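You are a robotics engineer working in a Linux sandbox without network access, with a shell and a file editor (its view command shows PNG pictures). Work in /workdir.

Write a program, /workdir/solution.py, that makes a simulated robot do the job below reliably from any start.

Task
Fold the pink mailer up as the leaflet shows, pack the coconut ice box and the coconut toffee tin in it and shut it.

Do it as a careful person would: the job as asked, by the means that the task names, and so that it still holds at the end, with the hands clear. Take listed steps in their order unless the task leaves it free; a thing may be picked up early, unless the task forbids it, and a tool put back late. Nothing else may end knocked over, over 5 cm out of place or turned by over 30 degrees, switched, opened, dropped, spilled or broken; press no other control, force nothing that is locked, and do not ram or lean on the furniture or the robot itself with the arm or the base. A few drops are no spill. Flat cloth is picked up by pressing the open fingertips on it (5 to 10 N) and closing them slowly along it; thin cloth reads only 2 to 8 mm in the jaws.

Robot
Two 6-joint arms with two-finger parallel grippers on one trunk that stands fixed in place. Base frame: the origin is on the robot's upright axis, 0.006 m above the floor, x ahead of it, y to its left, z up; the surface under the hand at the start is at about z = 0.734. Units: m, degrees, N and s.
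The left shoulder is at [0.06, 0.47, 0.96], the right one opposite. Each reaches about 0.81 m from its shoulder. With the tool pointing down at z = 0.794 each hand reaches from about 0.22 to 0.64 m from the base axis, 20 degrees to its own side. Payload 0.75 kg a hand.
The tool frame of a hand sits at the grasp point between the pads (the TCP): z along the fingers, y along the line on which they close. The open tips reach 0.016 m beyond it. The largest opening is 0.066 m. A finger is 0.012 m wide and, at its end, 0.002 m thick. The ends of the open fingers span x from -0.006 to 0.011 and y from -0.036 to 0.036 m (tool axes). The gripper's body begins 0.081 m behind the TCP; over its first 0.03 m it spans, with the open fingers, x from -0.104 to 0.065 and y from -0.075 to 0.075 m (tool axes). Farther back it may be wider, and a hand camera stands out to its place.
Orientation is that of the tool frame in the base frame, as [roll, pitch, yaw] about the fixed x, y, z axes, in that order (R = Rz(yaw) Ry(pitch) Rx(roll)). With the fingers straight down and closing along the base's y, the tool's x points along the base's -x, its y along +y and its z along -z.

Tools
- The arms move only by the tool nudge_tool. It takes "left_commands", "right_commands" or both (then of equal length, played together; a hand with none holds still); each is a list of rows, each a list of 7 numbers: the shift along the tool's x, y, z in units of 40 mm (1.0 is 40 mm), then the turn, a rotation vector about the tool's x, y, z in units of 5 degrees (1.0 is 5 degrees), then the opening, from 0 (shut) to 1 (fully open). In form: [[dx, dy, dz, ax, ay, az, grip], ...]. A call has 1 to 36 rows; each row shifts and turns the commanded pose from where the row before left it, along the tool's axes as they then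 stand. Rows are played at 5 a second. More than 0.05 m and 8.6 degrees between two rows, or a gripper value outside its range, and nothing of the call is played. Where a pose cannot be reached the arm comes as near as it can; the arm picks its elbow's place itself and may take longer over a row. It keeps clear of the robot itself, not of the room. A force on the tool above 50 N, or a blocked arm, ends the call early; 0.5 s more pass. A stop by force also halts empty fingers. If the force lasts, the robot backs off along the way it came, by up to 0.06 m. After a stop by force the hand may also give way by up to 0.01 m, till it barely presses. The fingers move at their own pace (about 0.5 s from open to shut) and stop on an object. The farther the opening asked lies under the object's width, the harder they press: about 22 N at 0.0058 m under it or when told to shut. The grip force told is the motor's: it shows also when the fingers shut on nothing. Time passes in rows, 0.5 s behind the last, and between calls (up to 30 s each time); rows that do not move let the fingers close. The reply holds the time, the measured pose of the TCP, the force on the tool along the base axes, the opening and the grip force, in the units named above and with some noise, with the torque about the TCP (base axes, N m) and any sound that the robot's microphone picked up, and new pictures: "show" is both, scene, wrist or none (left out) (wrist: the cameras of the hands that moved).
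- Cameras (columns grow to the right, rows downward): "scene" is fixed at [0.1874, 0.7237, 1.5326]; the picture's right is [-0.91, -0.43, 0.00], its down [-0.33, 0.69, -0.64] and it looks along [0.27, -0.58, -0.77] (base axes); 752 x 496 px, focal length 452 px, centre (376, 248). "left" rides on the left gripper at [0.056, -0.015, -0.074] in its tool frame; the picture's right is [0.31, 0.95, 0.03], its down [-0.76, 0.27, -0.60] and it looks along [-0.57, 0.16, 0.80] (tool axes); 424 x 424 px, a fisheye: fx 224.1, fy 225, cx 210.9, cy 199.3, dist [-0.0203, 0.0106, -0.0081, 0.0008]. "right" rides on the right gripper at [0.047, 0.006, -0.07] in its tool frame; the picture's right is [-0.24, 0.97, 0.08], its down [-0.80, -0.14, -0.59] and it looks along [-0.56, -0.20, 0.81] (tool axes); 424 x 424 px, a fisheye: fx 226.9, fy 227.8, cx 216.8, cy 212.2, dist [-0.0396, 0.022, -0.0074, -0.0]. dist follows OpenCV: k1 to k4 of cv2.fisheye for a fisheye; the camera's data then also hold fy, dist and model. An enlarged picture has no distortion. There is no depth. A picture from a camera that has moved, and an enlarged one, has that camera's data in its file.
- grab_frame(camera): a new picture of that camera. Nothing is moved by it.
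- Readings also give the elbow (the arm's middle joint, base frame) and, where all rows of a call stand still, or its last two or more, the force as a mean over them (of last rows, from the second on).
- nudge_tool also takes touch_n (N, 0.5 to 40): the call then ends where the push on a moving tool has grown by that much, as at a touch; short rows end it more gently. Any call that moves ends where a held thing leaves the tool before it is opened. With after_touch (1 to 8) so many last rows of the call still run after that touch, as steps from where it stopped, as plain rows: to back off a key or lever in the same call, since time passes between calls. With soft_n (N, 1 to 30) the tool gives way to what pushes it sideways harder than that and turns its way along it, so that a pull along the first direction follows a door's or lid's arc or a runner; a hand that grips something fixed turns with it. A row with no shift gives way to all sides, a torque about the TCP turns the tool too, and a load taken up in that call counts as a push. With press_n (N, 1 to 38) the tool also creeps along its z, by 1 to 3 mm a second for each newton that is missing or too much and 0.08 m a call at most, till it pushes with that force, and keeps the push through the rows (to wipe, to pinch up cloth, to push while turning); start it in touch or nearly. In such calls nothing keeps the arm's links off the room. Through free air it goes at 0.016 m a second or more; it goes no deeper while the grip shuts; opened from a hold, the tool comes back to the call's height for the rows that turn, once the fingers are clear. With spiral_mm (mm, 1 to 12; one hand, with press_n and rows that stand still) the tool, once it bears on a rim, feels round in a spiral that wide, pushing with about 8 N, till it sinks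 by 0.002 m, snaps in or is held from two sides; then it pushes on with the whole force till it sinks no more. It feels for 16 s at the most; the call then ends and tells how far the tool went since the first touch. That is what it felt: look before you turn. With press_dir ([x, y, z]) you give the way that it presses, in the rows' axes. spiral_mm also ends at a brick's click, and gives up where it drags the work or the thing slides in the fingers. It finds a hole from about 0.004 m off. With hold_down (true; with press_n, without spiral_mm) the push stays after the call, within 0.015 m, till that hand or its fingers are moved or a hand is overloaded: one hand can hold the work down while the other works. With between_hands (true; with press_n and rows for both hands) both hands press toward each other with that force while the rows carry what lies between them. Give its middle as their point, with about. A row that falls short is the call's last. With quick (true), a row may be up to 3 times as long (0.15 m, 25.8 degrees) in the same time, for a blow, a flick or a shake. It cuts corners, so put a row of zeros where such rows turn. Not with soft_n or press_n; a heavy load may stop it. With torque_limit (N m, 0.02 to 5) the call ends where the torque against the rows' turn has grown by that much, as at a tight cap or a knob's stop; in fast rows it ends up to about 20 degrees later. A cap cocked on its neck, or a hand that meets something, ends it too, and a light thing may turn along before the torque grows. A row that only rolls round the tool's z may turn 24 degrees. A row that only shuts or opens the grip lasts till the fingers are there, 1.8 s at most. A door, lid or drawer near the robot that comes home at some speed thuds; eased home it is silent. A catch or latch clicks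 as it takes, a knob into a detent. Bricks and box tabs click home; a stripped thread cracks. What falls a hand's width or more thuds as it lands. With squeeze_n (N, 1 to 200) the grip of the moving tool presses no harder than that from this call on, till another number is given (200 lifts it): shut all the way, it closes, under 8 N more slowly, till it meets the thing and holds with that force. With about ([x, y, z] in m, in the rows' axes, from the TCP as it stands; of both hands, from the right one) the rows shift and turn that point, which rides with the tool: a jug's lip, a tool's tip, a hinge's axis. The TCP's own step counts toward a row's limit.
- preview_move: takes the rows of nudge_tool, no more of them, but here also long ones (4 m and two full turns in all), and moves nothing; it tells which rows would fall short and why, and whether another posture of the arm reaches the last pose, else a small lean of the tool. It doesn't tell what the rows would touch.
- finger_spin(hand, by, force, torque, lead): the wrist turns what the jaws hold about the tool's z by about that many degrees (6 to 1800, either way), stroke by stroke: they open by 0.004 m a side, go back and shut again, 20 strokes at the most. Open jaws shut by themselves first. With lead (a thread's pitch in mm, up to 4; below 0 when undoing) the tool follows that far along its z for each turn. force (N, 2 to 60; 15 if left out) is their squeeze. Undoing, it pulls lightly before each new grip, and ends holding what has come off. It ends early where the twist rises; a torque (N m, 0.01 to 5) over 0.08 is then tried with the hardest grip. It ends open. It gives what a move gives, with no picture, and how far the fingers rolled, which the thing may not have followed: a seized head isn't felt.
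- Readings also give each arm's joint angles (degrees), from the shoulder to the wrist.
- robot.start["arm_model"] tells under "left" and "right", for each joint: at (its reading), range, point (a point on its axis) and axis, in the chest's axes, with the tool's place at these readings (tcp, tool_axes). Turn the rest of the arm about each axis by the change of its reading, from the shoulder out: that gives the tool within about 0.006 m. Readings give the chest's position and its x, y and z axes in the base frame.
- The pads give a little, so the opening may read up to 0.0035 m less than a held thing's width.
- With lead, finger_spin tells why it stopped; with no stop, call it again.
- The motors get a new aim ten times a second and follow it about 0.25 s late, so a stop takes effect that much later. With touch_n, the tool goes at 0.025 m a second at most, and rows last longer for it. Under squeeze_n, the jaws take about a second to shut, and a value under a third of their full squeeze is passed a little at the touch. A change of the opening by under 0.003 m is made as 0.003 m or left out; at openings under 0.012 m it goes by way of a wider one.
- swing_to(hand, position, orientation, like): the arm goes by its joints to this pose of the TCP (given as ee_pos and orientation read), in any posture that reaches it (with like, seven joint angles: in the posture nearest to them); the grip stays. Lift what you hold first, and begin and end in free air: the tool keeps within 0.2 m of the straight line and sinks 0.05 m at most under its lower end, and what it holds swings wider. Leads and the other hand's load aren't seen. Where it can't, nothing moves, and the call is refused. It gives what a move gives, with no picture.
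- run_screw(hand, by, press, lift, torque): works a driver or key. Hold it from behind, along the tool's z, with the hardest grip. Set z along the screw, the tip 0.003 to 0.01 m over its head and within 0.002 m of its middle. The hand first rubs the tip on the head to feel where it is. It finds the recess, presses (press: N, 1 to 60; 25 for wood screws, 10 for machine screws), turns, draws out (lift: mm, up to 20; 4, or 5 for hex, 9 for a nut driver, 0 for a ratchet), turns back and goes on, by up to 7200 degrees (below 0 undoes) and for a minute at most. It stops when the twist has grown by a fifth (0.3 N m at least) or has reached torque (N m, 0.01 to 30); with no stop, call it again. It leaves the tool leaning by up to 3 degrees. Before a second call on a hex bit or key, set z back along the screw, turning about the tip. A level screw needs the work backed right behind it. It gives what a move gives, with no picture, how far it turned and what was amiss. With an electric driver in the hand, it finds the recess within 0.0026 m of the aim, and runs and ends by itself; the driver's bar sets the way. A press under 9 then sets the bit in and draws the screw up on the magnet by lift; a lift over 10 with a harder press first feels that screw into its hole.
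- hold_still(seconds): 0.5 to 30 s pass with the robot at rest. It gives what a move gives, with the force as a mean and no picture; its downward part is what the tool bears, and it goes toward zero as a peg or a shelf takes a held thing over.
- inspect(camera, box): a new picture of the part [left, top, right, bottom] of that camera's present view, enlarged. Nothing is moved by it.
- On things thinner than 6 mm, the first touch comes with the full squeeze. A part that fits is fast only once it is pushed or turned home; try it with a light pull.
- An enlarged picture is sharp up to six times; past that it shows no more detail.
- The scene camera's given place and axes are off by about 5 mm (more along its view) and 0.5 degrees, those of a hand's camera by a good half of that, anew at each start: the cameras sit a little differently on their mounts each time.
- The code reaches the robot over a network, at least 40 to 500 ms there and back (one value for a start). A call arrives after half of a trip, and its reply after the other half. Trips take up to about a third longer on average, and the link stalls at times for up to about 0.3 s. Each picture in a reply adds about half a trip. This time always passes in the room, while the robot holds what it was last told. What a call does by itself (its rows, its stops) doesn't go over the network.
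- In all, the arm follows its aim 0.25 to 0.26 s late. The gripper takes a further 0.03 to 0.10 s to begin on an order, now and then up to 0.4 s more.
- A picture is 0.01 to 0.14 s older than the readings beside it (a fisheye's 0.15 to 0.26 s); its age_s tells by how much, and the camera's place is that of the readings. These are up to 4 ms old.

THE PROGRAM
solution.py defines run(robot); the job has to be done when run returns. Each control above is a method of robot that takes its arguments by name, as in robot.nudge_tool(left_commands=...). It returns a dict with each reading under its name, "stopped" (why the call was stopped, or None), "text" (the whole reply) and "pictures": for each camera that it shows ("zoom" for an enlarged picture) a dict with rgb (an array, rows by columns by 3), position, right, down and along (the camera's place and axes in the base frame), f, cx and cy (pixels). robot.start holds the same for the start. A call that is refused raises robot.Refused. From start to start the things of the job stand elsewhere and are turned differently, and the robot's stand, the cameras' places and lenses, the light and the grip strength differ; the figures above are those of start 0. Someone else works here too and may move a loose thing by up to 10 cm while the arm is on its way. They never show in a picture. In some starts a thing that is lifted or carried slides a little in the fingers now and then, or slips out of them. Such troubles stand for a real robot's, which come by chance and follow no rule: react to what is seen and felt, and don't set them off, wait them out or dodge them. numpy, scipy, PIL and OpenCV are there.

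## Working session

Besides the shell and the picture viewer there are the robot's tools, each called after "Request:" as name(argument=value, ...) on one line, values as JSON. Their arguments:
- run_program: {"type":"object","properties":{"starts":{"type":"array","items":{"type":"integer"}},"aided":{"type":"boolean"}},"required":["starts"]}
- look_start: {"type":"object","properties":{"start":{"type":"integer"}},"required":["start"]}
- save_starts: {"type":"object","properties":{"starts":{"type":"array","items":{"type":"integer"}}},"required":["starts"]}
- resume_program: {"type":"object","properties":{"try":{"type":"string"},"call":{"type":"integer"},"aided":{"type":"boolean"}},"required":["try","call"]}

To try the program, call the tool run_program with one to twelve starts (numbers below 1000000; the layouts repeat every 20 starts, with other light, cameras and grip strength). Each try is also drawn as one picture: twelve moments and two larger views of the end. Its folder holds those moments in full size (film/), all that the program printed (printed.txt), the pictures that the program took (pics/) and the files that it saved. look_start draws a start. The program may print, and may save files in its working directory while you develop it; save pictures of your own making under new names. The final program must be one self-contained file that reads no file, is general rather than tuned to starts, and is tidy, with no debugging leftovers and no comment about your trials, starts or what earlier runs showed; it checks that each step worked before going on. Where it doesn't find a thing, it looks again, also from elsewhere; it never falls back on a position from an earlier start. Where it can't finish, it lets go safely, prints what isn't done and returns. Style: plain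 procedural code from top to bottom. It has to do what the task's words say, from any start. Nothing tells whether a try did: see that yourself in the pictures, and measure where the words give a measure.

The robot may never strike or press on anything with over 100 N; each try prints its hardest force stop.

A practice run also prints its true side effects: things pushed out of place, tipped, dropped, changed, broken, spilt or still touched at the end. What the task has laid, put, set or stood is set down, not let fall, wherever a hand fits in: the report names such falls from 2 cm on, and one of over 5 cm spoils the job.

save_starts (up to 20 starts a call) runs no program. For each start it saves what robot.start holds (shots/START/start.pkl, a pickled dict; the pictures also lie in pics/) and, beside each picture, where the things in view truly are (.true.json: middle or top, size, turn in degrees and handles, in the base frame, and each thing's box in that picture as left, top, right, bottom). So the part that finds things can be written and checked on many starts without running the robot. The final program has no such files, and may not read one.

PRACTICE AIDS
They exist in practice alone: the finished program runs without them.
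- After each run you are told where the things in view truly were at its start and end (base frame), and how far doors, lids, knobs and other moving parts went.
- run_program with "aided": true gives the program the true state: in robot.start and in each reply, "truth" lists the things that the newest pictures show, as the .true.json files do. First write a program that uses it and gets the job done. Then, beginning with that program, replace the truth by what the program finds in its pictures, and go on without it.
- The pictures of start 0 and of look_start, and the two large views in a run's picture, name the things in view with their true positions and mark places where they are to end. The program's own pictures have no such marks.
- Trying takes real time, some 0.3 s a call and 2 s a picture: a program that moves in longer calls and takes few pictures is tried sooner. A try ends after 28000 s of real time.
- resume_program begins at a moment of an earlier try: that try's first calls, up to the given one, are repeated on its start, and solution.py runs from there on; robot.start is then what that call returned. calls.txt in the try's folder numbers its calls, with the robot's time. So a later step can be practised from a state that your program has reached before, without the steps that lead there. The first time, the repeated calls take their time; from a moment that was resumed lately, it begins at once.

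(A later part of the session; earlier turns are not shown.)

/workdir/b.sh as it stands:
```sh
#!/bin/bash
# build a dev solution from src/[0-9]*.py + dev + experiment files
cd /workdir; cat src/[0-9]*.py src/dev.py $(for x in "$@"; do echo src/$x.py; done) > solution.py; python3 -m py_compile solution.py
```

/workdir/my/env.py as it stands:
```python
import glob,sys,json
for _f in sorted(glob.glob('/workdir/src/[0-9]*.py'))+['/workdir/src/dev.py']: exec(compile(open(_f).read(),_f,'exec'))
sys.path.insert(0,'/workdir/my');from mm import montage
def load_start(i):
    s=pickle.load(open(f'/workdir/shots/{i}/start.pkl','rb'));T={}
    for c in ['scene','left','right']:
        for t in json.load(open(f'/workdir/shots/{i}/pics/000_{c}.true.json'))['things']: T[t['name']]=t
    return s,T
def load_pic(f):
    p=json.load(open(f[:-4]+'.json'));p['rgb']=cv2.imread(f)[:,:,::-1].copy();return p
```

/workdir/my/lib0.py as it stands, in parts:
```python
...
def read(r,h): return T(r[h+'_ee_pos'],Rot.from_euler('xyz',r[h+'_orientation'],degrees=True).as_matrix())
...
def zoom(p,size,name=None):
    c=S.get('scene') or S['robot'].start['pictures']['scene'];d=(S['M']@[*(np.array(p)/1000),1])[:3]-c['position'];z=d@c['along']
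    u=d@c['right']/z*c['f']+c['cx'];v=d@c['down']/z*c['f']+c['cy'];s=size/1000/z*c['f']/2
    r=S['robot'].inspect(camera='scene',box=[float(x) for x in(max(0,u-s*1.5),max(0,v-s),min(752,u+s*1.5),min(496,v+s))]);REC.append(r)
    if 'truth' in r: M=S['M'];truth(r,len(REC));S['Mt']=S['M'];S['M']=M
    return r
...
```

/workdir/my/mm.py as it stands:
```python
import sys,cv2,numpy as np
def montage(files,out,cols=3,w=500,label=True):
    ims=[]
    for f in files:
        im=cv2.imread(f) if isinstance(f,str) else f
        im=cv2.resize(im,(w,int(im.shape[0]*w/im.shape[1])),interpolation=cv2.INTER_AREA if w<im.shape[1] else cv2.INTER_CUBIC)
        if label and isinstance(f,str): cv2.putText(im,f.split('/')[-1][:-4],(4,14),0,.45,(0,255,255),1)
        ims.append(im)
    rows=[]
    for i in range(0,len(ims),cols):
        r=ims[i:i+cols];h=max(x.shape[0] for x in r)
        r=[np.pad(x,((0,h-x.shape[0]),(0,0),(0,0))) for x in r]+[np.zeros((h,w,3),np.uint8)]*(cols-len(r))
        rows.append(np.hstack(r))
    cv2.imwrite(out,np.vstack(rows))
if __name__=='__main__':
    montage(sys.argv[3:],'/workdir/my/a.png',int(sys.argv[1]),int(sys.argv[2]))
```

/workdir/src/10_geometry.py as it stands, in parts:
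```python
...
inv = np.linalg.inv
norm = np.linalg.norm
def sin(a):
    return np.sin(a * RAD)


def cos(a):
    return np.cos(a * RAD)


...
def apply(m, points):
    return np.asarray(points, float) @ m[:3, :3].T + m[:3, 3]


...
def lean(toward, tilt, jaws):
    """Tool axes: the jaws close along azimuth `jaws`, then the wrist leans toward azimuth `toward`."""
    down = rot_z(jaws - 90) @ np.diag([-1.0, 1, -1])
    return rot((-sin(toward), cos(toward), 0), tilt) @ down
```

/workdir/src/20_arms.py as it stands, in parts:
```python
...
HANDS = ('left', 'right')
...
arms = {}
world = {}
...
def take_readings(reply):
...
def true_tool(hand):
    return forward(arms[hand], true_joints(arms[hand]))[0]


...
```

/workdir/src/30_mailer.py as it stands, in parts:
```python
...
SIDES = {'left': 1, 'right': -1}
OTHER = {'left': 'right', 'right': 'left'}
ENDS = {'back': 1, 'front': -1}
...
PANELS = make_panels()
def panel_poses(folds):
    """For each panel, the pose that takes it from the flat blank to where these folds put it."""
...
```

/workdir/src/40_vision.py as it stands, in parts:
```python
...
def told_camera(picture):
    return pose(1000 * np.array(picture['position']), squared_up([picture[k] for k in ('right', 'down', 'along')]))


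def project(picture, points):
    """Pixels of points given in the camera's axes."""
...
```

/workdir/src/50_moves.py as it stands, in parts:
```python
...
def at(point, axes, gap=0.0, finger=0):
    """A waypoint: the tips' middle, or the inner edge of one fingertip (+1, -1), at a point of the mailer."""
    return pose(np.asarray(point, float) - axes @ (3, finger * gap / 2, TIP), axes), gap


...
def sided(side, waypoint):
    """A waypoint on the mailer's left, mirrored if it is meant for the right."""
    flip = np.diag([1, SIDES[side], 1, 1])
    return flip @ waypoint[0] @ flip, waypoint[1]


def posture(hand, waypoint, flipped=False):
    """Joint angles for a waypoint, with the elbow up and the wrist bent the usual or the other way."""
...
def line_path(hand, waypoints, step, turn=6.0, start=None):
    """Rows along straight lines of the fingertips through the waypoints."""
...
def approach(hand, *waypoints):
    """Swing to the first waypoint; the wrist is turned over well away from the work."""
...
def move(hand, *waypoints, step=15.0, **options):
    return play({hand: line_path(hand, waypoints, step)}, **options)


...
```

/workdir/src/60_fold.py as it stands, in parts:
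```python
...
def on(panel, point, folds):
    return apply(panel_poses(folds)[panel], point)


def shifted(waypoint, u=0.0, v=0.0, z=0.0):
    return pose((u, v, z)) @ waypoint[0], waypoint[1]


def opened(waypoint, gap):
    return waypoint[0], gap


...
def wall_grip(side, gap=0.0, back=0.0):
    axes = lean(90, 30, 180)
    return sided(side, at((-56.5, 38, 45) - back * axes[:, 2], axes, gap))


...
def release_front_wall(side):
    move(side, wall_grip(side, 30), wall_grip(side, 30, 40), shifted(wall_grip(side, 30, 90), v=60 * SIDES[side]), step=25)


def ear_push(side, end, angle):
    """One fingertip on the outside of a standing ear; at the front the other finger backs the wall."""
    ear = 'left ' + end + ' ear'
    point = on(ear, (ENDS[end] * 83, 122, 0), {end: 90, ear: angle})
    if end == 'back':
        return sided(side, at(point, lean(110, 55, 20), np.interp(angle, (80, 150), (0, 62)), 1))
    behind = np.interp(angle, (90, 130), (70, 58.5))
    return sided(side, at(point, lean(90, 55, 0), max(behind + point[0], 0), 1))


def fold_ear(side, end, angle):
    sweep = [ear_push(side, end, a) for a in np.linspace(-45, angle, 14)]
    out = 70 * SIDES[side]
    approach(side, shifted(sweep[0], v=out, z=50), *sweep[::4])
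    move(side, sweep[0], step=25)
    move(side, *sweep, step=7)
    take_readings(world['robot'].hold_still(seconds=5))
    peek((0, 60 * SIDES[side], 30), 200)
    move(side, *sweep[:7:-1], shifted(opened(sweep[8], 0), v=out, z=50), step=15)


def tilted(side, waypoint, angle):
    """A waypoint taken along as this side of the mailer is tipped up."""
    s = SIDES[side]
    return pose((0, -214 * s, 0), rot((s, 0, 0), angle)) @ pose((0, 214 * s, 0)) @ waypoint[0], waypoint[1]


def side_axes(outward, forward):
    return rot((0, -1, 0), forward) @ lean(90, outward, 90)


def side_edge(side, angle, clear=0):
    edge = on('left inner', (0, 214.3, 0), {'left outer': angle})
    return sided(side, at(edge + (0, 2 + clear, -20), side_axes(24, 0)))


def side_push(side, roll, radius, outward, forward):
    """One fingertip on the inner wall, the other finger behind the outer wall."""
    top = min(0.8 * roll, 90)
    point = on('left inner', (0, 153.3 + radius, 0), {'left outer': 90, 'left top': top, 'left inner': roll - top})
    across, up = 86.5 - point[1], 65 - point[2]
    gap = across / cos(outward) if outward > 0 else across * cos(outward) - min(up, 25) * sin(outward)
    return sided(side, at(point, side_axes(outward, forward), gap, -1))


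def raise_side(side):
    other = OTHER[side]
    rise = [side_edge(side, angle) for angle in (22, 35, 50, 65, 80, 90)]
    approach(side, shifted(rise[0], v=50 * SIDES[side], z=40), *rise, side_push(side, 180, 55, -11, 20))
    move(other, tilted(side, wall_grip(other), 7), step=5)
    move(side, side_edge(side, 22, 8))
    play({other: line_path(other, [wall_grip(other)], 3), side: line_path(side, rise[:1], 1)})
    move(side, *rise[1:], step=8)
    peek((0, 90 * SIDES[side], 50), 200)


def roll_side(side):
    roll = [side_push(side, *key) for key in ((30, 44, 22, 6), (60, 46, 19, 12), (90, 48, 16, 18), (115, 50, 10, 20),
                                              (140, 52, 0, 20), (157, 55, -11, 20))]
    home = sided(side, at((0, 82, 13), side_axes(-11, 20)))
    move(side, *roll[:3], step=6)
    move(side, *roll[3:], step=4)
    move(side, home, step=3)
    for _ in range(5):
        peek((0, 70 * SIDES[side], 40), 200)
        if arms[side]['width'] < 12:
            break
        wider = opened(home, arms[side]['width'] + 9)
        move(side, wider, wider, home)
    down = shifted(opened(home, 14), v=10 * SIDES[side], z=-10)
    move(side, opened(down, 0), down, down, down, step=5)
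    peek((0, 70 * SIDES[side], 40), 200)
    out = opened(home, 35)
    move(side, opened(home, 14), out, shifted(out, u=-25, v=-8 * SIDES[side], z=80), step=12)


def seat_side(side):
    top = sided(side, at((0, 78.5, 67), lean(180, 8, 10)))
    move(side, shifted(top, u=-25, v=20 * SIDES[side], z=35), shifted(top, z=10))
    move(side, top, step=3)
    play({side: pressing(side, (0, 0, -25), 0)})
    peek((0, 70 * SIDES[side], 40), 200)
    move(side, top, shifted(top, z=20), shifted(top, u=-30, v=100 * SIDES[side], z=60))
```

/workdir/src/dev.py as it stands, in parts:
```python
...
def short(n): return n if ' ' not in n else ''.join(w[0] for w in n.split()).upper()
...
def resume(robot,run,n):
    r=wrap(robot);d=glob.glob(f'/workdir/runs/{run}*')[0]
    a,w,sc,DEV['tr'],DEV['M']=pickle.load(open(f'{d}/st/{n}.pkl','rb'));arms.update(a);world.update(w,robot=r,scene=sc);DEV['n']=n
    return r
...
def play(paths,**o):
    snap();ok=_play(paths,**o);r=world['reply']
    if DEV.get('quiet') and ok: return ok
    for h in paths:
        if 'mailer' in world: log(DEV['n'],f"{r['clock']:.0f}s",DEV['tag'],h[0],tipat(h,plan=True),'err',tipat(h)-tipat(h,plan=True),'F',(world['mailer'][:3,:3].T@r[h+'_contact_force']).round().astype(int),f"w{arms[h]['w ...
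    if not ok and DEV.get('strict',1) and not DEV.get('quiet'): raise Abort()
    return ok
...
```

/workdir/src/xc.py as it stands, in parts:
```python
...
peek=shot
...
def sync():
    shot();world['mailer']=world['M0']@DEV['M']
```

```bash
cd /workdir && W=170 ./L; ./M 4 340
```

```text
/workdir/runs/027_start18
      T 176 ([0.389, 0.071, 0.733], 4.0, 0) front=90 back=88 LFE=90 LO=90 LT=81 LI=98 LW=1 RFE=-24 RBE=-17 RO=0 RT=1
177 390s  r [ -56.5 -121.6  137.6] err [-0.5  0.1  0.1] F [ 4  4 -2] w29.7 [ 43  21 106  55  38 -91]
      T 178 ([0.389, 0.071, 0.733], 4.0, 0) front=90 LFE=90 LO=90 LT=81 LI=98 LW=1 RFE=-24 RBE=-17 RO=0 RT=1 RI=1
182 398s  l [-56.5  55.5  75.3] err [-0.8  0.8  0.2] F [-2  3  2] w50.1 [ 44  20 119  47  26  98]
183 400s  l [-56.5  38.   45. ] err [ 1.5 -0.5  1.3] F [-1  2  3] w2.2 [ 46  26 116  54  24  92]
      T 184 ([0.391, 0.071, 0.733], 4.0, 0) front=90 back=88 lid=-0 LO=90 LT=81 LI=98 LW=1 RFE=-24 RO=0 RT=1 RI=1
186 404s  r [  87.3 -108.6   28. ] err [ 9.5 -6.9  5.7] F [-3 -8  7] w0.0 [  34   49   90  103   31 -129]
187 411s  r [ 17.2 -28.6  28. ] err [  8.  -11.6  -4.1] F [ -5 -13   4] w60.5 [  47   49   92  121   24 -138]
      T 189 ([0.393, 0.074, 0.733], 6.0, 0) front=89 back=86 lid=-0 LO=90 LT=81 LI=98 RFE=-26 RBE=172 RT=1 RI=1 RW=-3
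190 420s  r [  12.2 -153.4   78. ] err [-0.8  0.5  0.6] F [ 4  4 -4] w0.0 [  35   32  115  114   33 -142]
192 422s  r [ -87.3 -108.6   28. ] err [-1.2 -3.6  1. ] F [-3 -3  3] w0.0 [  43   38  116  110   42 -151]
193 428s  r [-49.6 -41.   28. ] err [ 0.3 -2.  -0.5] F [-2 -3  3] w17.4 [  46   46   98  102   37 -135]
      T 195 ([0.394, 0.074, 0.733], 6.0, 0) front=89 back=88 lid=-0 LO=90 LT=81 LI=98 LW=1 RFE=165 RBE=82 RT=1 RI=1
196 437s  r [ -42.6 -157.9   78. ] err [ 0.1 -0.   1.2] F [ 3  2 -4] w0.0 [  33   31  115   93   46 -139]
      T 197 ([0.394, 0.074, 0.733], 6.0, 0) front=89 back=88 LO=90 LT=81 LI=98 LW=1 RFE=97 RBE=82 RT=1 RI=1 RW=-1
201 446s  l [-56.5  44.8  66.1] err [-0.4  0.1  0. ] F [ 3 -4 -4] w2.2 [ 43  23 121  74  25  72]
202 447s  r [  -0.  -215.3   29.2] err [-1.8 -2.3 -1.1] F [-5 -2  1] w0.0 [32 36 98 36 40  0]
203 449s  l [-56.5  38.   45. ] err [-0.2  0.7  1.3] F [-5  9 10] w2.2 [ 46  26 117  56  22  92]
203 449s  r [  -0.  -207.3   29.2] err [-1.1 -1.  -2.2] F [-5 -3  2] w0.0 [34 37 97 35 40  2]
204 454s  r [ -0.  -86.8 112.5] err [-0.6 -3.2  0.1] F [-6 -5  0] w0.0 [45 39 74 24 54 28]
      T 205 ([0.394, 0.077, 0.733], 7.0, 0) front=90 back=88 lid=-0 LO=90 LT=81 LI=98 LW=1 RFE=97 RBE=82 RT=1 RW=-1
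206 458s  r [  2.6 -57.7  60.4] err [-0.7 -1.9 -1.1] F [0 1 2] w60.8 [55 43 77 -3 36 49]
207 462s  r [ -1.2 -71.8  18. ] err [ 0.1 -2.  -0.2] F [-5 -9  0] w37.0 [ 61  60  51 -23  69  66]
208 463s  r [ -0. -82.  13.] err [ 3.3 -1.9  3.1] F [6 6 0] w4.5 [ 61  59  55 -24  67  67]
      T 209 ([0.396, 0.078, 0.733], 9.0, 0) front=90 back=88 lid=-2 LO=90 LT=81 LI=98 RFE=83 RBE=82 RT=1 RI=1 RW=-1
210 466s  r [ -0. -92.   3.] err [ 3.7  2.5 10.4] F [ 4  7 -1] w13.7 [ 60  57  58 -24  64  68]
      T 211 ([0.396, 0.078, 0.733], 8.0, 0) front=90 back=88 LO=90 LT=81 LI=98 LW=1 RFE=82 RBE=82 RT=1 RI=1 RW=-1
212 469s  r [-25. -74.  93.] err [ 0.2 -0.4  0.9] F [ 1  1 -3] w34.7 [ 63  50  57 -22  74  66]
      T 213 ([0.396, 0.077, 0.733], 8.0, 0) front=90 back=88 lid=-2 LO=90 LT=81 LI=98 LW=1 RFE=82 RBE=82 RT=1 RW=-1
214 473s  r [ -0.  -78.5  77. ] err [-0.6 -2.8 -2.3] F [-8 -7  0] w0.0 [ 55  52  53  -5  70 -32]
215 475s  r [  0.  -78.5  67. ] err [ 1.6 -1.9  1.7] F [-1 -2  3] w0.0 [ 55  53  53  -5  69 -31]
216 476s  r [-11.8 -94.2  29.2] err [14.6 10.7 38.5] F [ 6  8 27] w0.0 [ 55  52  54  -6  68 -32]
      T 217 ([0.396, 0.077, 0.733], 8.0, 0) front=90 back=88 lid=-2 LO=90 LT=81 LI=98 RFE=82 RBE=82 RT=1 RI=1 RW=-2
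218 480s  r [ -30.  -178.5  127. ] err [ 1.2 -1.2  1.1] F [6 5 0] w0.0 [ 50  29  85  -5  60 -36]
      T 219 ([0.396, 0.077, 0.733], 8.0, 0) front=90 back=88 lid=-1 LO=90 LT=81 LI=98 LW=1 RFE=82 RT=1 RI=1 RW=-1
220 483s  l [-56.5 143.  122.9] err [-1.8 -0.5  0. ] F [ 3 -4 -3] w30.5 [ 33   4 132  44  32  96]
      T 221 ([0.396, 0.077, 0.733], 8.0, 0) front=90 lid=-1 LO=90 LT=81 LI=98 LW=1 RFE=82 RBE=82 RT=1 RI=1 RW=-1
```

```bash
cd /workdir && python3 my/mm.py 3 450 $(ls runs/027_start18/pics/*zoom.png | sed -n 3,8p)
```

```text
(no output)
```

View /workdir/my/a.png

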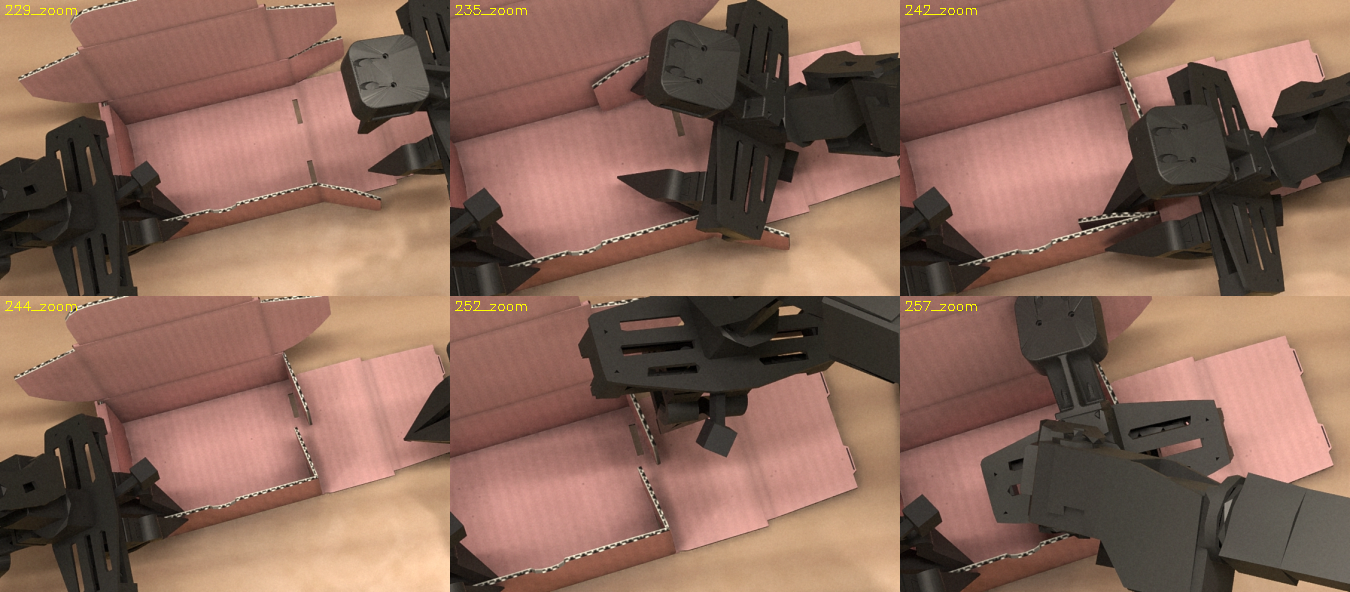

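```bash
cd /workdir && cat > src/x3.py <<'E'
def main(robot):
    robot=resume(robot,'027',200);side,other='right','left'
    for a in (3,7,11):
        move(other, tilted(side, wall_grip(other), a), step=5);peek((0,-100,30),300)
    move(other,wall_grip(other),step=5);peek((0,-100,30),300)
    move(other,wall_grip(other,20),wall_grip(other,20));sync()
    g=at((-56.5,30,33),lean(90,25,180))
    move(other,opened(g,20),g,g,step=5)
    for a in (7,):
        move(other, tilted(side, g, a), step=5);peek((0,-100,30),300)
    robot.hold_still(seconds=3);peek((0,-100,30),300)
E
./b.sh xc x3; ls my
```

```text
a.png
b.png
c.png
cal.py
e1.py
e2.py
env.py
id.py
k.py
kin.py
lib0.py
m0.png
m12.png
m16.png
m4.png
m8.png
mm.py
model.py
mont.py
pnp.pkl
pnp.py
rect.py
t.py
top.py
```

Request:
resume_program(try="027_start18", call=200, aided=true)

```text
start 18: the program ran to its end; ended at 462 s after 15 calls; force stops 0; side effects: gift front is still touched; picture: runs/028_start18/film.png
truly, at the start (base frame, m): pink mailer middle [0.323, 0.063, 0.733], turned -85.0 degrees; coconut ice box middle [0.456, -0.249, 0.745], turned -77.0 degrees; pink mailer inside top [0.327, 0.063, 0.734], turned -85.0 degrees; coconut toffee tin middle [0.392, -0.268, 0.745], turned -129.0 degrees; black sweets tray middle [0.434, -0.258, 0.737], turned -94.0 degrees; pink mailer back wall middle [0.411, 0.071, 0.733], turned to -0.0 degrees (shut 90.0, open 0.0); pink mailer left outer wall middle [0.312, 0.177, 0.733], turned to -0.0 degrees (shut 90.0, open 0.0); pink mailer left back ear middle [0.399, 0.175, 0.733], turned to 0.0 degrees (shut 90.0, open 0.0); pink mailer front wall middle [0.236, 0.054, 0.733], turned to 0.0 degrees (shut 90.0, open 0.0);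 pink mailer left wall top middle [0.309, 0.212, 0.733], turned to 0.0 degrees (shut 90.0, open 0.0); pink mailer left front ear middle [0.227, 0.159, 0.733], turned to -0.0 degrees (shut 90.0, open 0.0); pink mailer left inner wall middle [0.306, 0.246, 0.733], turned to 0.0 degrees (shut 90.0, open 0.0); pink mailer right inner wall middle [0.34, -0.121, 0.733], turned to 0.0 degrees (shut 90.0, open 0.0); pink mailer right outer wall middle [0.334, -0.052, 0.733], turned to -0.0 degrees (shut 90.0, open 0.0); pink mailer right back ear middle [0.419, -0.034, 0.733], turned to 0.0 degrees (shut 90.0, open 0.0); pink mailer lid middle [0.497, 0.079, 0.733], turned to -0.0 degrees (shut 90.0, open 0.0)
truly, at the end (base frame, m): pink mailer middle [0.395, 0.078, 0.759], turned -83.0 degrees; coconut ice box middle [0.456, -0.249, 0.745], turned -77.0 degrees; pink mailer inside top [0.399, 0.078, 0.76], turned -83.0 degrees; coconut toffee tin middle [0.392, -0.268, 0.745], turned -129.0 degrees; pink mailer front wall middle [0.338, 0.075, 0.79], turned to 90.0 degrees (shut 90.0, open 0.0); pink mailer left front ear middle [0.353, 0.156, 0.779], turned to 89.5 degrees (shut 90.0, open 0.0); pink mailer left inner wall middle [0.385, 0.157, 0.783], turned to 98.4 degrees (shut 90.0, open 0.0); pink mailer left wall top middle [0.384, 0.164, 0.812], turned to 80.8 degrees (shut 90.0, open 0.0); pink mailer left outer wall middle [0.384, 0.164, 0.78], turned to 89.6 degrees (shut 90.0, open 0.0); pink mailer right inner wall middle [0.417, -0.103, 0.783], turned to 1.0 degrees (shut 90.0, open 0.0); pink mailer left back ear middle [0.417, 0.164, 0.78], turned to 89.5 degrees (shut 90.0, open 0.0); black sweets tray middle [0.434, -0.258, 0.737], turned -94.0 degrees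; pink mailer right front ear middle [0.372, 0.002, 0.798], turned to 97.1 degrees (shut 90.0, open 0.0); pink mailer back wall middle [0.452, 0.089, 0.79], turned to 88.2 degrees (shut 90.0, open 0.0); pink mailer right wall top middle [0.413, -0.07, 0.777], turned to 1.1 degrees (shut 90.0, open 0.0); pink mailer lid middle [0.454, 0.099, 0.876], turned to -0.6 degrees (shut 90.0, open 0.0)
truly, parts that move: pink mailer back wall turns from 90 (shut) to 0 (open) degrees: -0 at the start, -0 to 88.2 on the way, 88.2 at the end; pink mailer left outer wall turns from 90 (shut) to 0 (open) degrees: -0 at the start, -0 to 89.6 on the way, 89.6 at the end; pink mailer left back ear turns from 90 (shut) to 0 (open) degrees: 0 at the start, 0 to 89.5 on the way, 89.5 at the end; pink mailer front wall turns from 90 (shut) to 0 (open) degrees: 0 at the start, 0 to 90 on the way, 90 at the end; pink mailer left wall top turns from 90 (shut) to 0 (open) degrees: 0 at the start, 0 to 80.8 on the way, 80.8 at the end; pink mailer left front ear turns from 90 (shut) to 0 (open) degrees: -0 at the start, -0 to 89.5 on the way, 89.5 at the end; pink mailer left inner wall turns from 90 (shut) to 0 (open) degrees: 0 at the start, 0 to 98.4 on the way, 98.4 at the end; pink mailer right inner wall turns from 90 (shut) to 0 (open) degrees: 0 at the start, 0 to 1 on the way, 1 at the end
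```

```bash
cd /workdir && W=170 ./L; ./M 3 450
```

```text
/workdir/runs/028_start18
201 445s  l [-56.5  40.6  54.1] err [ 0.4 -0.1 -0.4] F [ 2 -4 -4] w2.2 [ 44  25 118  62  23  85]
      T 202 ([0.395, 0.076, 0.742], 7.0, 2) front=89 back=88 lid=-0 LO=90 LT=81 LI=98 LW=1 RFE=97 RBE=82 RT=1 RI=1
203 447s  l [-56.5  44.8  66.1] err [-0.5 -1.2 -0.3] F [ 3 -5 -3] w2.2 [ 43  23 121  73  25  73]
      T 204 ([0.394, 0.076, 0.756], 6.0, 7) front=89 back=88 lid=-0 LO=90 LT=81 LI=98 LW=1 RFE=97 RT=1 RI=1
205 448s  l [-56.5  49.8  77.8] err [-0.8  0.3 -0.6] F [ 3 -4 -4] w2.2 [ 41  21 124  83  28  63]
      T 206 ([0.393, 0.08, 0.771], 7.0, 11) front=89 back=88 lid=-0 LO=90 LT=81 LI=98 LW=1 RFE=97 RT=1 RI=1
207 451s  l [-56.5  38.   45. ] err [1.3 0.5 1.1] F [-5 10  9] w2.2 [ 45  26 116  54  23  93]
      T 208 ([0.396, 0.077, 0.733], 7.0, 0) front=90 back=88 lid=-0 LO=90 LT=81 LI=98 LW=1 RFE=97 RBE=82 RT=1 RI=1
209 453s  l [-56.5  38.   45. ] err [1.6 1.3 1. ] F [1 1 0] w20.2 [ 45  26 116  54  23  94]
211 456s  l [-56.5  30.   33. ] err [-1.3  0.5 -0. ] F [-3  3  1] w1.7 [ 48  29 112  38  23 112]
212 458s  l [-56.5  35.4  55.2] err [-1.   0.1  0.1] F [ 3 -4 -4] w1.7 [ 45  25 117  58  23  90]
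      T 213 ([0.395, 0.078, 0.759], 7.0, 7) front=90 back=88 lid=-1 LO=90 LT=81 LI=98 LW=1 RFE=97 RBE=82 RT=1 RI=1
```

```bash
cd /workdir && cat > my/clear.py <<'E'
from scipy.spatial import ConvexHull
import itertools
def hand_parts(hand,gap):
    def box(x,y,s): return [(a,b,16-c) for a in x for b in y for c in s]
    P={}
    for f in (1,-1):
        g=gap/2
        P['f%+d'%f]=[(3+k*w,f*(g+t),16-s) for s,w,T in ((0,3,2),(8,7,6),(45,19,22),(66,21,30),(97,21,30)) for k in (1,-1) for t in (0,T)]
    P['body']=box((-22,22),(-75,75),(97,122))+box((-40,30),(-30,30),(97,127))
    P['motor']=box((-27,27),(-27,27),(127,240))
    P['cam']=box((-110,-62),(-22,22),(112,150))+box((-40,),(-15,15),(125,150))
    y=-15 if hand=='left' else 6
    P['eye']=box((35,66),(y-12,y+12),(80,105))
    return {k:np.array(v,float) for k,v in P.items()}
_H={}
def hulls(hand,gap):
    k=(hand,round(gap))
    if k not in _H: _H[k]={n:ConvexHull(p).equations for n,p in hand_parts(*k).items()}
    return _H[k]
def _grid():
    G={}
    for n,(_,_,_,o) in PANELS.items():
        o=np.array(o);pts=[a+(b-a)*t for a,b in zip(o,np.roll(o,-1,0)) for t in np.linspace(0,1,int(norm(b-a)/3)+2)]
        pts+=[(u,v) for u in np.arange(o[:,0].min(),o[:,0].max(),4) for v in np.arange(o[:,1].min(),o[:,1].max(),4) if cv2.pointPolygonTest(np.float32(o),(u,v),False)>0]
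        G[n]=np.c_[np.array(pts),np.full(len(pts),1.5)]
    return G
GRID=_grid()
def clearance(hand,wp,folds,below=10):
    """list of (part,panel,mm) closer than below"""
    T=inv(wp[0]);PP=panel_poses(folds);out=[]
    for n,g in GRID.items():
        p=apply(T@PP[n],g)
        for k,e in hulls(hand,wp[1]).items():
            d=(p@e[:,:3].T+e[:,3]).max(1).min()-1.5
            if d<below: out.append(f'{k}/{short(n)}:{d:.0f}')
    for k,p in hand_parts(hand,wp[1]).items():
        d=apply(wp[0],p)[:,2].min()
        if d<below: out.append(f'{k}/table:{d:.0f}')
    return ' '.join(out)
def between(wl,wr):
    best=(1e9,)
    for k,p in hand_parts('left',wl[1]).items():
        p=np.array([a+(b-a)*t for a,b in itertools.combinations(p,2) for t in (0,.25,.5,.75,1)]);p=apply(inv(wr[0])@wl[0],p)
        for j,e in hulls('right',wr[1]).items(): best=min(best,(round((p@e[:,:3].T+e[:,3]).max(1).min()),k,j))
    return best
def draw(img,pic,cam,tool,hand,gap,col=(0,255,0)):
    for k,p in hand_parts(hand,gap).items():
        px=project(pic,apply(inv(cam)@tool,p));cv2.polylines(img,[cv2.convexHull(np.int32(px))],True,col,1)
def view(items,folds,az=200,el=25,size=330,scale=.75,centre=(0,0,90)):
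    img=np.full((size,size,3),255,np.uint8);d=np.array([cos(az)*cos(el),sin(az)*cos(el),sin(el)]);r=np.array([-sin(az),cos(az),0]);u=np.cross(d,r)
    pr=lambda p:np.int32(np.c_[(p-centre)@r,-(p-centre)@u]*scale+size/2)
    L=[]
    for n,P in panel_poses(folds).items():
        p=apply(P,np.c_[PANELS[n][3],np.full(len(PANELS[n][3]),1.5)]);s=.6+.4*abs(P[:3,2]@d);L.append(((p@d).mean(),pr(p),(170*s,160*s,250*s)))
    for h,wp in items:
        for k,p in hand_parts(h,wp[1]).items():
            p=apply(wp[0],p);L.append(((p@d).mean(),cv2.convexHull(pr(p))[:,0],(120,170,120) if h=='left' else (190,150,110)))
    for _,px,c in sorted(L,key=lambda x:x[0]):
        o=img.copy();cv2.fillPoly(o,[px],c);img=cv2.addWeighted(o,.75,img,.25,0);cv2.polylines(img,[px],True,(0,0,0),1)
    return img
BOX={k:90 for k in PANELS if k not in('floor','lid','tuck','left wing','right wing')}
E
python3 - <<'E'
exec(open('my/env.py').read());exec(open('my/clear.py').read())
fs=sorted(glob.glob('runs/027_start18/pics/*zoom.png'));ns=[176,178,184,189,195,197,205,209,211,213,217,219,221];ims=[]
for f,n in zip(fs,ns):
    if n not in (189,195,205,213): continue
    a,w,*_=pickle.load(open(f'runs/027_start18/st/{n}.pkl','rb'));arms.update(a);p=load_pic(f);im=p['rgb'][:,:,::-1].copy()
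    for h in HANDS: draw(im,p,told_camera(p),true_tool(h),h,arms[h]['width'])
    ims.append(cv2.resize(im,(600,400)))
cv2.imwrite('my/a.png',np.vstack([np.hstack(ims[:2]),np.hstack(ims[2:])]))
F={'front':90,'back':88,'left front ear':90}
for a in range(-45,170,20): print(a,clearance('right',ear_push('right','back',a),dict(F,**{'right back ear':max(a,-17),'right front ear':-24})))
E
```

```text
-45 f+1/RBE:-9 f-1/RBE:4
-25 f+1/RBE:-4 f-1/RBE:-4
-5 f+1/RBE:-1 f-1/RBE:-6
15 f+1/RBE:-2 f-1/RBE:-2
35 f+1/RBE:-5 f-1/RBE:-1
55 f+1/RBE:-3 f-1/RBE:-0
75 f+1/RBE:-2 f-1/RBE:-1
95 f+1/RBE:2 f-1/RBE:-1
115 f+1/front:6 f+1/RFE:3 f-1/RBE:-1
135 f+1/front:-12 f+1/RFE:-12 body/RFE:5 f-1/RBE:-1 body/RW:8
155 f+1/front:-16 f-1/back:9 f-1/lid:7 f+1/RFE:-13 body/RFE:1 f-1/RBE:-1 f-1/RW:6 body/RW:2
```

View /workdir/my/a.png

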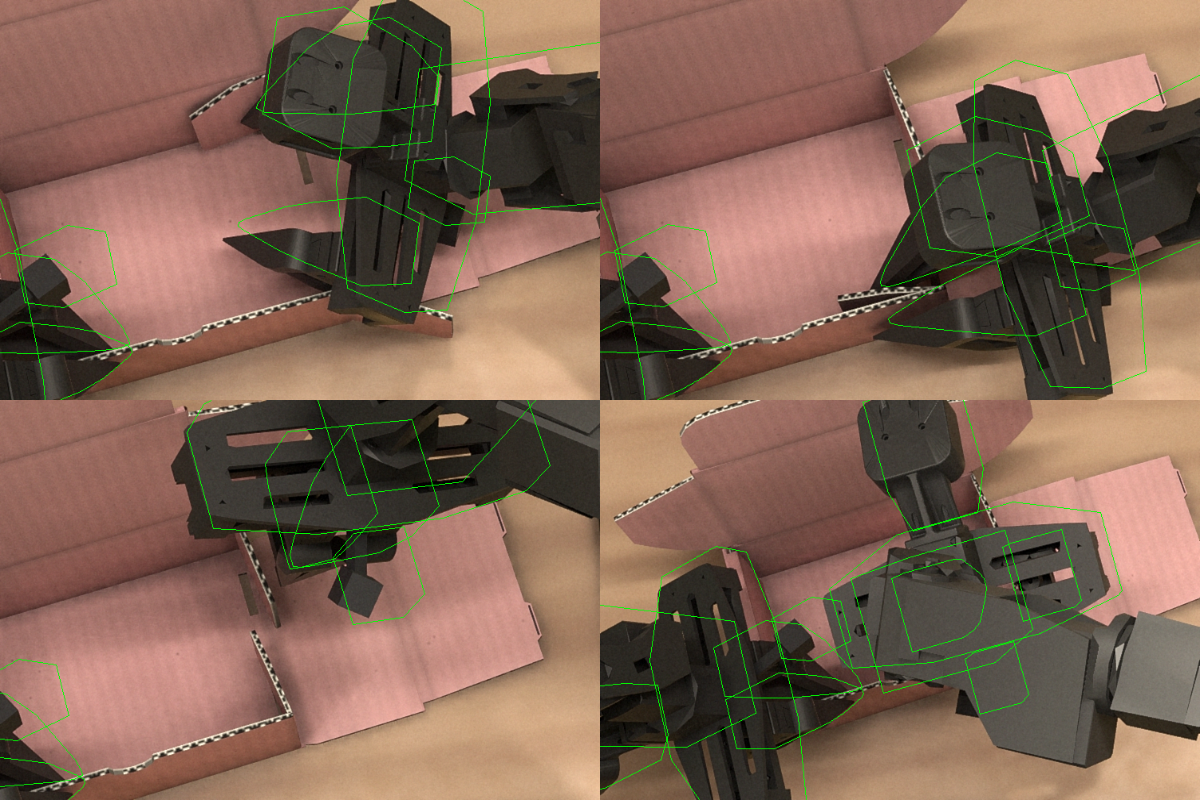

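```bash
cd /workdir && cat >> my/clear.py <<'E'
def minclear(hand,wp,folds,skip=()):
    c=[(int(x.split(':')[1]),x) for x in clearance(hand,wp,folds,40).split() if not any(s in x for s in skip)]
    return min(c) if c else (40,'')
def state(run,n):
    a,w,*_=pickle.load(open(glob.glob(f'/workdir/runs/{run}*')[0]+f'/st/{n}.pkl','rb'));arms.update(a);world.update(w)
E
python3 - <<'E'
exec(open('my/env.py').read());exec(open('my/clear.py').read())
state('027',184)
F={'front':90,'back':88,'left back ear':162,'left front ear':0}
R=[]
for az in (100,110,120,130):
 for tilt in (45,55,63):
  for roll in (0,-30,-60,-90,30,60,90):
   for gap in (0,20):
    ax=lean(az,tilt,az-90+roll)
    wp=at(on('left back ear',(83,120,-2),F),ax,gap,1)
    R.append((minclear('left',wp,F,('f+1/LBE',) if gap else ('f+1/LBE','f-1/LBE')),minclear('left',wp,F)[0],az,tilt,roll,gap,posture('left',wp)[0][3:].round(),posture('right',sided('right',wp))[0][3:].round()))
R.sort(key=lambda r:-r[0][0])
for r in R[:16]: print(r)
E
```

```text
((8, 'body/LW:8'), 0, 120, 55, 90, 0, array([153.,  35., -78.]), array([138.,  19., -59.]))
((6, 'f+1/LW:6'), -1, 110, 55, -90, 0, array([133.,  37., 111.]), array([114.,  25., 137.]))
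((6, 'f+1/lid:6'), -1, 120, 45, -90, 0, array([142.,  19., 115.]), array([  69.,   10., -169.]))
((6, 'f+1/lid:6'), -1, 120, 45, -90, 20, array([144.,  21., 112.]), array([ 92.,  10., 168.]))
((6, 'body/LFE:6'), 0, 120, 55, -90, 0, array([154.,  35., 101.]), array([141.,  19., 119.]))
((5, 'f-1/LBE:5'), -1, 110, 55, -90, 20, array([134.,  38., 109.]), array([116.,  26., 134.]))
((3, 'f+1/lid:3'), -2, 110, 45, -90, 0, array([116.,  23., 130.]), array([ 81.,  19., 170.]))
((3, 'f+1/lid:3'), -2, 110, 45, -90, 20, array([119.,  24., 126.]), array([ 80.,  19., 170.]))
((3, 'body/LFE:3'), 0, 120, 55, -90, 20, array([155.,  37., 100.]), array([143.,  21., 116.]))
((2, 'body/LI:2'), -2, 100, 63, -90, 0, array([120.,  50., 111.]), array([110.,  40., 132.]))
((2, 'body/LI:2'), -1, 110, 63, -90, 0, array([139.,  49., 103.]), array([129.,  35., 121.]))
((2, 'cam/LW:2'), -1, 110, 63, 60, 0, array([ 137.,   48., -106.]), array([128.,  34., -88.]))
((2, 'body/LI:2'), -1, 110, 63, 90, 0, array([137.,  48., -76.]), array([128.,  35., -58.]))
((2, 'cam/LW:2'), -1, 120, 45, 90, 0, array([139.,  19., -63.]), array([80., 11., -0.]))
((2, 'body/LI:2'), 0, 120, 63, 90, 0, array([156.,  48., -83.]), array([151.,  31., -72.]))
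((1, 'body/LW:1'), -2, 100, 55, -90, 0, array([113.,  40., 120.]), array([ 95.,  33., 147.]))
```

```bash
cd /workdir && python3 - <<'E'
exec(open('my/env.py').read());exec(open('my/clear.py').read())
state('027',184)
F={'front':90,'back':88,'left back ear':155,'left front ear':0}
for az,tilt,r,z,gap in ((90,55,42,83,17),(90,65,30,88,14),(90,70,25,94,12),(100,62,30,86,0),(105,62,30,86,0),(110,62,30,86,0),(110,55,30,76,0),(115,62,30,86,0),(120,62,30,86,0)):
    wp=at(on('left back ear',(z,80+r,0),F),lean(az,tilt,az-90),gap,-1)
    print(az,tilt,r,z,gap,clearance('left',wp,F,12),posture('left',wp)[0][3:].round(),posture('right',sided('right',wp))[0][3:].round())
E
```

```text
90 55 42 83 17 f+1/back:-5 f+1/lid:-5 cam/lid:2 cam/tuck:0 f+1/LBE:-5 f-1/LBE:0 f+1/LW:-6 body/LW:-16 motor/LW:1 cam/LW:-8 [  95.   45. -141.] [  79.   43. -114.]
90 65 30 88 14 f+1/back:-3 f-1/back:12 f+1/lid:4 f+1/LBE:-2 f-1/LBE:-0 eye/LO:8 eye/LT:5 eye/LI:7 f+1/LW:-0 body/LW:-3 cam/LW:-4 eye/table:10 [ 102.   56. -151.] [  94.   50. -129.]
90 70 25 94 12 f+1/back:-2 f-1/back:10 f+1/lid:5 f-1/lid:11 f+1/LBE:-2 f-1/LBE:0 eye/LO:8 eye/LT:4 eye/LI:4 f+1/LW:1 f-1/LW:11 body/LW:5 cam/LW:9 eye/table:8 [ 104.   61. -154.] [  99.   54. -134.]
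100 62 30 86 0 f+1/back:0 f-1/back:11 f+1/lid:6 body/LFE:9 f+1/LBE:-2 f-1/LBE:0 eye/LO:7 eye/LT:7 eye/LI:9 f+1/LW:0 body/LW:-4 cam/LW:5 [ 117.   49. -157.] [ 107.   40. -136.]
105 62 30 86 0 f+1/back:2 f-1/back:10 f+1/lid:7 body/LFE:5 f+1/LBE:-2 f-1/LBE:0 eye/LO:7 eye/LT:7 eye/LI:10 f+1/LW:1 body/LW:-1 cam/LW:9 [ 126.   48. -161.] [ 116.   37. -141.]
110 62 30 86 0 f+1/back:5 f-1/back:10 f+1/lid:8 body/LFE:2 f+1/LBE:-1 f-1/LBE:0 eye/LO:7 eye/LT:8 eye/LI:11 f+1/LW:3 body/LW:2 [ 136.   47. -165.] [ 126.   34. -147.]
110 55 30 76 0 f+1/back:3 f-1/back:10 f+1/lid:10 body/LFE:1 f+1/LBE:-2 f-1/LBE:-0 eye/LO:9 eye/LT:9 eye/LI:11 f+1/LW:4 body/LW:-3 cam/LW:7 [ 132.   38. -160.] [ 114.   26. -134.]
115 62 30 86 0 f+1/back:7 f-1/back:9 f+1/lid:10 body/LFE:-1 f+1/LBE:-1 f-1/LBE:-0 eye/LO:7 eye/LT:9 eye/LI:12 f+1/LW:6 body/LW:6 [ 145.   47. -169.] [ 137.   32. -154.]
120 62 30 86 0 f+1/back:8 f-1/back:8 f+1/lid:11 body/LFE:-3 f+1/LBE:-1 f-1/LBE:-0 eye/LO:7 eye/LT:10 f+1/LW:8 body/LW:10 [ 152.   46. -169.] [ 149.   30. -161.]
```

```bash
cd /workdir && cat > /tmp/s.py <<'E'
exec(open('my/env.py').read());exec(open('my/clear.py').read())
state('027',184)
for k in list(GRID):
    if 'right' in k: del GRID[k]
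R=[]
for az in (100,110,120):
 for tilt in (50,55,60):
  for roll in (-110,-90,-70,70,90,110):
   for r,z in ((30,82),(30,92),(38,82),(38,92)):
    ax=lean(az,tilt,az-90+roll);c=[]
    for a in (157,110,60,-20):
        F={'front':90,'back':88,'left back ear':a}
        wp=at(on('left back ear',(z,80+r,-3),F),ax)
        c.append(minclear('left',wp,F,('f+1/LBE','f-1/LBE'))+(a,))
        if a==157: w0=wp
    R.append((min(c),az,tilt,roll,r,z,posture('left',w0)[0][3:].round(),posture('right',sided('right',w0))[0][3:].round()))
R.sort(key=lambda r:-r[0][0])
for r in R[:12]: print(r)
E
python3 /tmp/s.py
```

```text
((11, 'body/LW:11', 157), 120, 55, 90, 38, 92, array([152.,  34., -78.]), array([138.,  19., -59.]))
((10, 'body/LW:10', -20), 120, 50, -90, 38, 92, array([149.,  26., 107.]), array([121.,  13., 139.]))
((10, 'eye/front:10', 157), 120, 60, 90, 38, 92, array([155.,  43., -81.]), array([147.,  27., -69.]))
((9, 'f+1/LW:9', 157), 110, 60, -90, 38, 92, array([137.,  44., 106.]), array([125.,  31., 126.]))
((9, 'f+1/LW:9', 157), 120, 55, -90, 30, 92, array([152.,  35., 102.]), array([139.,  20., 120.]))
((9, 'body/LFE:9', 157), 120, 60, -90, 30, 92, array([155.,  43.,  99.]), array([148.,  27., 111.]))
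((9, 'f-1/back:9', 157), 120, 60, 90, 30, 92, array([153.,  43., -81.]), array([146.,  27., -68.]))
((8, 'f+1/LW:8', 157), 110, 55, -90, 38, 82, array([134.,  37., 110.]), array([115.,  26., 135.]))
((8, 'f+1/LW:8', 157), 110, 55, -90, 38, 92, array([132.,  36., 111.]), array([113.,  25., 137.]))
((8, 'body/LW:8', 157), 120, 50, 90, 38, 92, array([147.,  26., -72.]), array([118.,  13., -39.]))
((8, 'eye/LW:8', 157), 120, 55, -110, 30, 92, array([152.,  35.,  82.]), array([139.,  20.,  99.]))
((8, 'f+1/back:8', 157), 120, 55, -90, 30, 82, array([153.,  36., 101.]), array([141.,  21., 118.]))
```

```bash
cd /workdir && python3 - <<'E'
s=open('src/60_fold.py').read()
a=s.index('def ear_push');b=s.index('def tilted')
s=s[:a]+'''def ear_push(side, end, angle):
    """One fingertip on the outside of a standing ear; at the front the other finger backs the wall."""
    ear = 'left ' + end + ' ear'
    if end == 'back':
        return sided(side, at(on(ear, (88, 118, -3), {end: 88, ear: angle}), lean(110, 57, -70)))
    point = on(ear, (-83, 120, 0), {end: 90, ear: angle})
    behind = np.interp(angle, (90, 130), (70, 58.5))
    return sided(side, at(point, lean(90, 55, 0), max(behind + point[0], 0), 1))


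def fold_ear(side, end, angle):
    sweep = [ear_push(side, end, a) for a in np.linspace(-30, angle, 12)]
    start, out = shifted(sweep[0], u=28 * ENDS[end]), 70 * SIDES[side]
    approach(side, shifted(start, v=out, z=30), *sweep[::4])
    move(side, start, step=25)
    move(side, *sweep, step=7)
    take_readings(world['robot'].hold_still(seconds=5))
    peek((0, 60 * SIDES[side], 30), 200)
    move(side, *sweep[:7:-1], shifted(sweep[8], u=8 * ENDS[end], v=out, z=50), step=12)


'''+s[b:]
a=s.index('def side_edge');b=s.index('def side_push')
s=s[:a]+'''def side_edge(side, angle):
    edge = on('left inner', (0, 214.3, 0), {'left outer': angle})
    return sided(side, at(edge + (0, 1, -np.interp(angle, (65, 90), (26, 19))), side_axes(24, 0)))


'''+s[b:]
a=s.index('def raise_side');b=s.index('def roll_side')
s=s[:a]+'''def raise_side(side):
    other, s = OTHER[side], SIDES[side]
    rise = [side_edge(side, angle) for angle in (40, 52, 65, 78, 90)]
    approach(side, shifted(rise[0], v=60 * s, z=30), *rise, side_push(side, 180, 55, -11, 20))
    move(other, tilted(side, wall_grip(other), 11), step=6)
    move(side, shifted(rise[0], v=35 * s), shifted(rise[0], v=22 * s))
    play({other: line_path(other, [wall_grip(other)], 3.4), side: line_path(side, rise[:1], 2.2)})
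    peek((0, 130 * s, 50), 250)
    move(side, *rise[1:], step=8)
    peek((0, 90 * s, 50), 200)


'''+s[b:]
open('src/60_fold.py','w').write(s)
open('src/x3.py','w').write('''def main(robot):
    robot=resume(robot,'027',184);sync()
    fold_ear('right','front',160);sync();fold_ear('right','back',162);sync()
    raise_side('right');roll_side('right');sync();seat_side('right');sync()
    release_front_wall('left');sync()
''')
E
./b.sh xc x3
```

```text
(no output)
```

Request:
resume_program(try="027_start18", call=184, aided=true)

```text
start 18: the program ran to its end; ended at 501 s after 51 calls; force stops 0; side effects: none; picture: runs/029_start18/film.png
truly, at the start (base frame, m): pink mailer middle [0.323, 0.063, 0.733], turned -85.0 degrees; coconut ice box middle [0.456, -0.249, 0.745], turned -77.0 degrees; pink mailer inside top [0.327, 0.063, 0.734], turned -85.0 degrees; coconut toffee tin middle [0.392, -0.268, 0.745], turned -129.0 degrees; black sweets tray middle [0.434, -0.258, 0.737], turned -94.0 degrees; pink mailer back wall middle [0.411, 0.071, 0.733], turned to -0.0 degrees (shut 90.0, open 0.0); pink mailer left outer wall middle [0.312, 0.177, 0.733], turned to -0.0 degrees (shut 90.0, open 0.0); pink mailer left back ear middle [0.399, 0.175, 0.733], turned to 0.0 degrees (shut 90.0, open 0.0); pink mailer front wall middle [0.236, 0.054, 0.733], turned to 0.0 degrees (shut 90.0, open 0.0); pink mailer left wall top middle [0.309, 0.212, 0.733], turned to 0.0 degrees (shut 90.0, open 0.0); pink mailer left front ear middle [0.227, 0.159, 0.733], turned to -0.0 degrees (shut 90.0, open 0.0); pink mailer left inner wall middle [0.306, 0.246, 0.733], turned to 0.0 degrees (shut 90.0, open 0.0); pink mailer right inner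 wall middle [0.34, -0.121, 0.733], turned to 0.0 degrees (shut 90.0, open 0.0); pink mailer right outer wall middle [0.334, -0.052, 0.733], turned to -0.0 degrees (shut 90.0, open 0.0); pink mailer right back ear middle [0.419, -0.034, 0.733], turned to 0.0 degrees (shut 90.0, open 0.0); pink mailer lid middle [0.497, 0.079, 0.733], turned to -0.0 degrees (shut 90.0, open 0.0)
truly, at the end (base frame, m): pink mailer middle [0.396, 0.073, 0.733], turned -84.0 degrees; coconut ice box middle [0.456, -0.249, 0.745], turned -77.0 degrees; pink mailer inside top [0.4, 0.073, 0.734], turned -84.0 degrees; coconut toffee tin middle [0.392, -0.268, 0.745], turned -129.0 degrees; pink mailer left wall top middle [0.388, 0.153, 0.796], turned to 80.8 degrees (shut 90.0, open 0.0); pink mailer right lid wing middle [0.465, -0.016, 0.851], turned to 0.3 degrees (shut 90.0, open 0.0); pink mailer right wall top middle [0.404, -0.007, 0.797], turned to 75.8 degrees (shut 90.0, open 0.0); pink mailer left front ear middle [0.357, 0.149, 0.763], turned to 89.5 degrees (shut 90.0, open 0.0); pink mailer left lid wing middle [0.446, 0.173, 0.851], turned to 1.3 degrees (shut 90.0, open 0.0); pink mailer left outer wall middle [0.388, 0.156, 0.765], turned to 89.6 degrees (shut 90.0, open 0.0); pink mailer left inner wall middle [0.389, 0.149, 0.766], turned to 98.5 degrees (shut 90.0, open 0.0); pink mailer right front ear middle [0.372, -0.01, 0.763], turned to 89.5 degrees (shut 90.0, open 0.0); pink mailer right outer wall middle [0.404, -0.01, 0.765], turned to 89.7 degrees (shut 90.0, open 0.0); pink mailer right inner wall middle [0.404, -0.003, 0.766], turned to 103.4 degrees (shut 90.0, open 0.0); pink mailer front wall middle [0.34, 0.067, 0.764], turned to 89.5 degrees (shut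 90.0, open 0.0); pink mailer lid middle [0.456, 0.078, 0.851], turned to -1.4 degrees (shut 90.0, open 0.0)
truly, parts that move: pink mailer back wall turns from 90 (shut) to 0 (open) degrees: -0 at the start, -0 to 89.1 on the way, 89.1 at the end; pink mailer left outer wall turns from 90 (shut) to 0 (open) degrees: -0 at the start, -0 to 89.6 on the way, 89.6 at the end; pink mailer left back ear turns from 90 (shut) to 0 (open) degrees: 0 at the start, 0 to 0 on the way, 0 at the end; pink mailer front wall turns from 90 (shut) to 0 (open) degrees: 0 at the start, 0 to 90.3 on the way, 89.5 at the end; pink mailer left wall top turns from 90 (shut) to 0 (open) degrees: 0 at the start, 0 to 80.8 on the way, 80.8 at the end; pink mailer left front ear turns from 90 (shut) to 0 (open) degrees: -0 at the start, -0 to 89.5 on the way, 89.5 at the end; pink mailer left inner wall turns from 90 (shut) to 0 (open) degrees: 0 at the start, 0 to 98.5 on the way, 98.5 at the end; pink mailer right inner wall turns from 90 (shut) to 0 (open) degrees: 0 at the start, 0 to 111.4 on the way, 103.4 at the end
```

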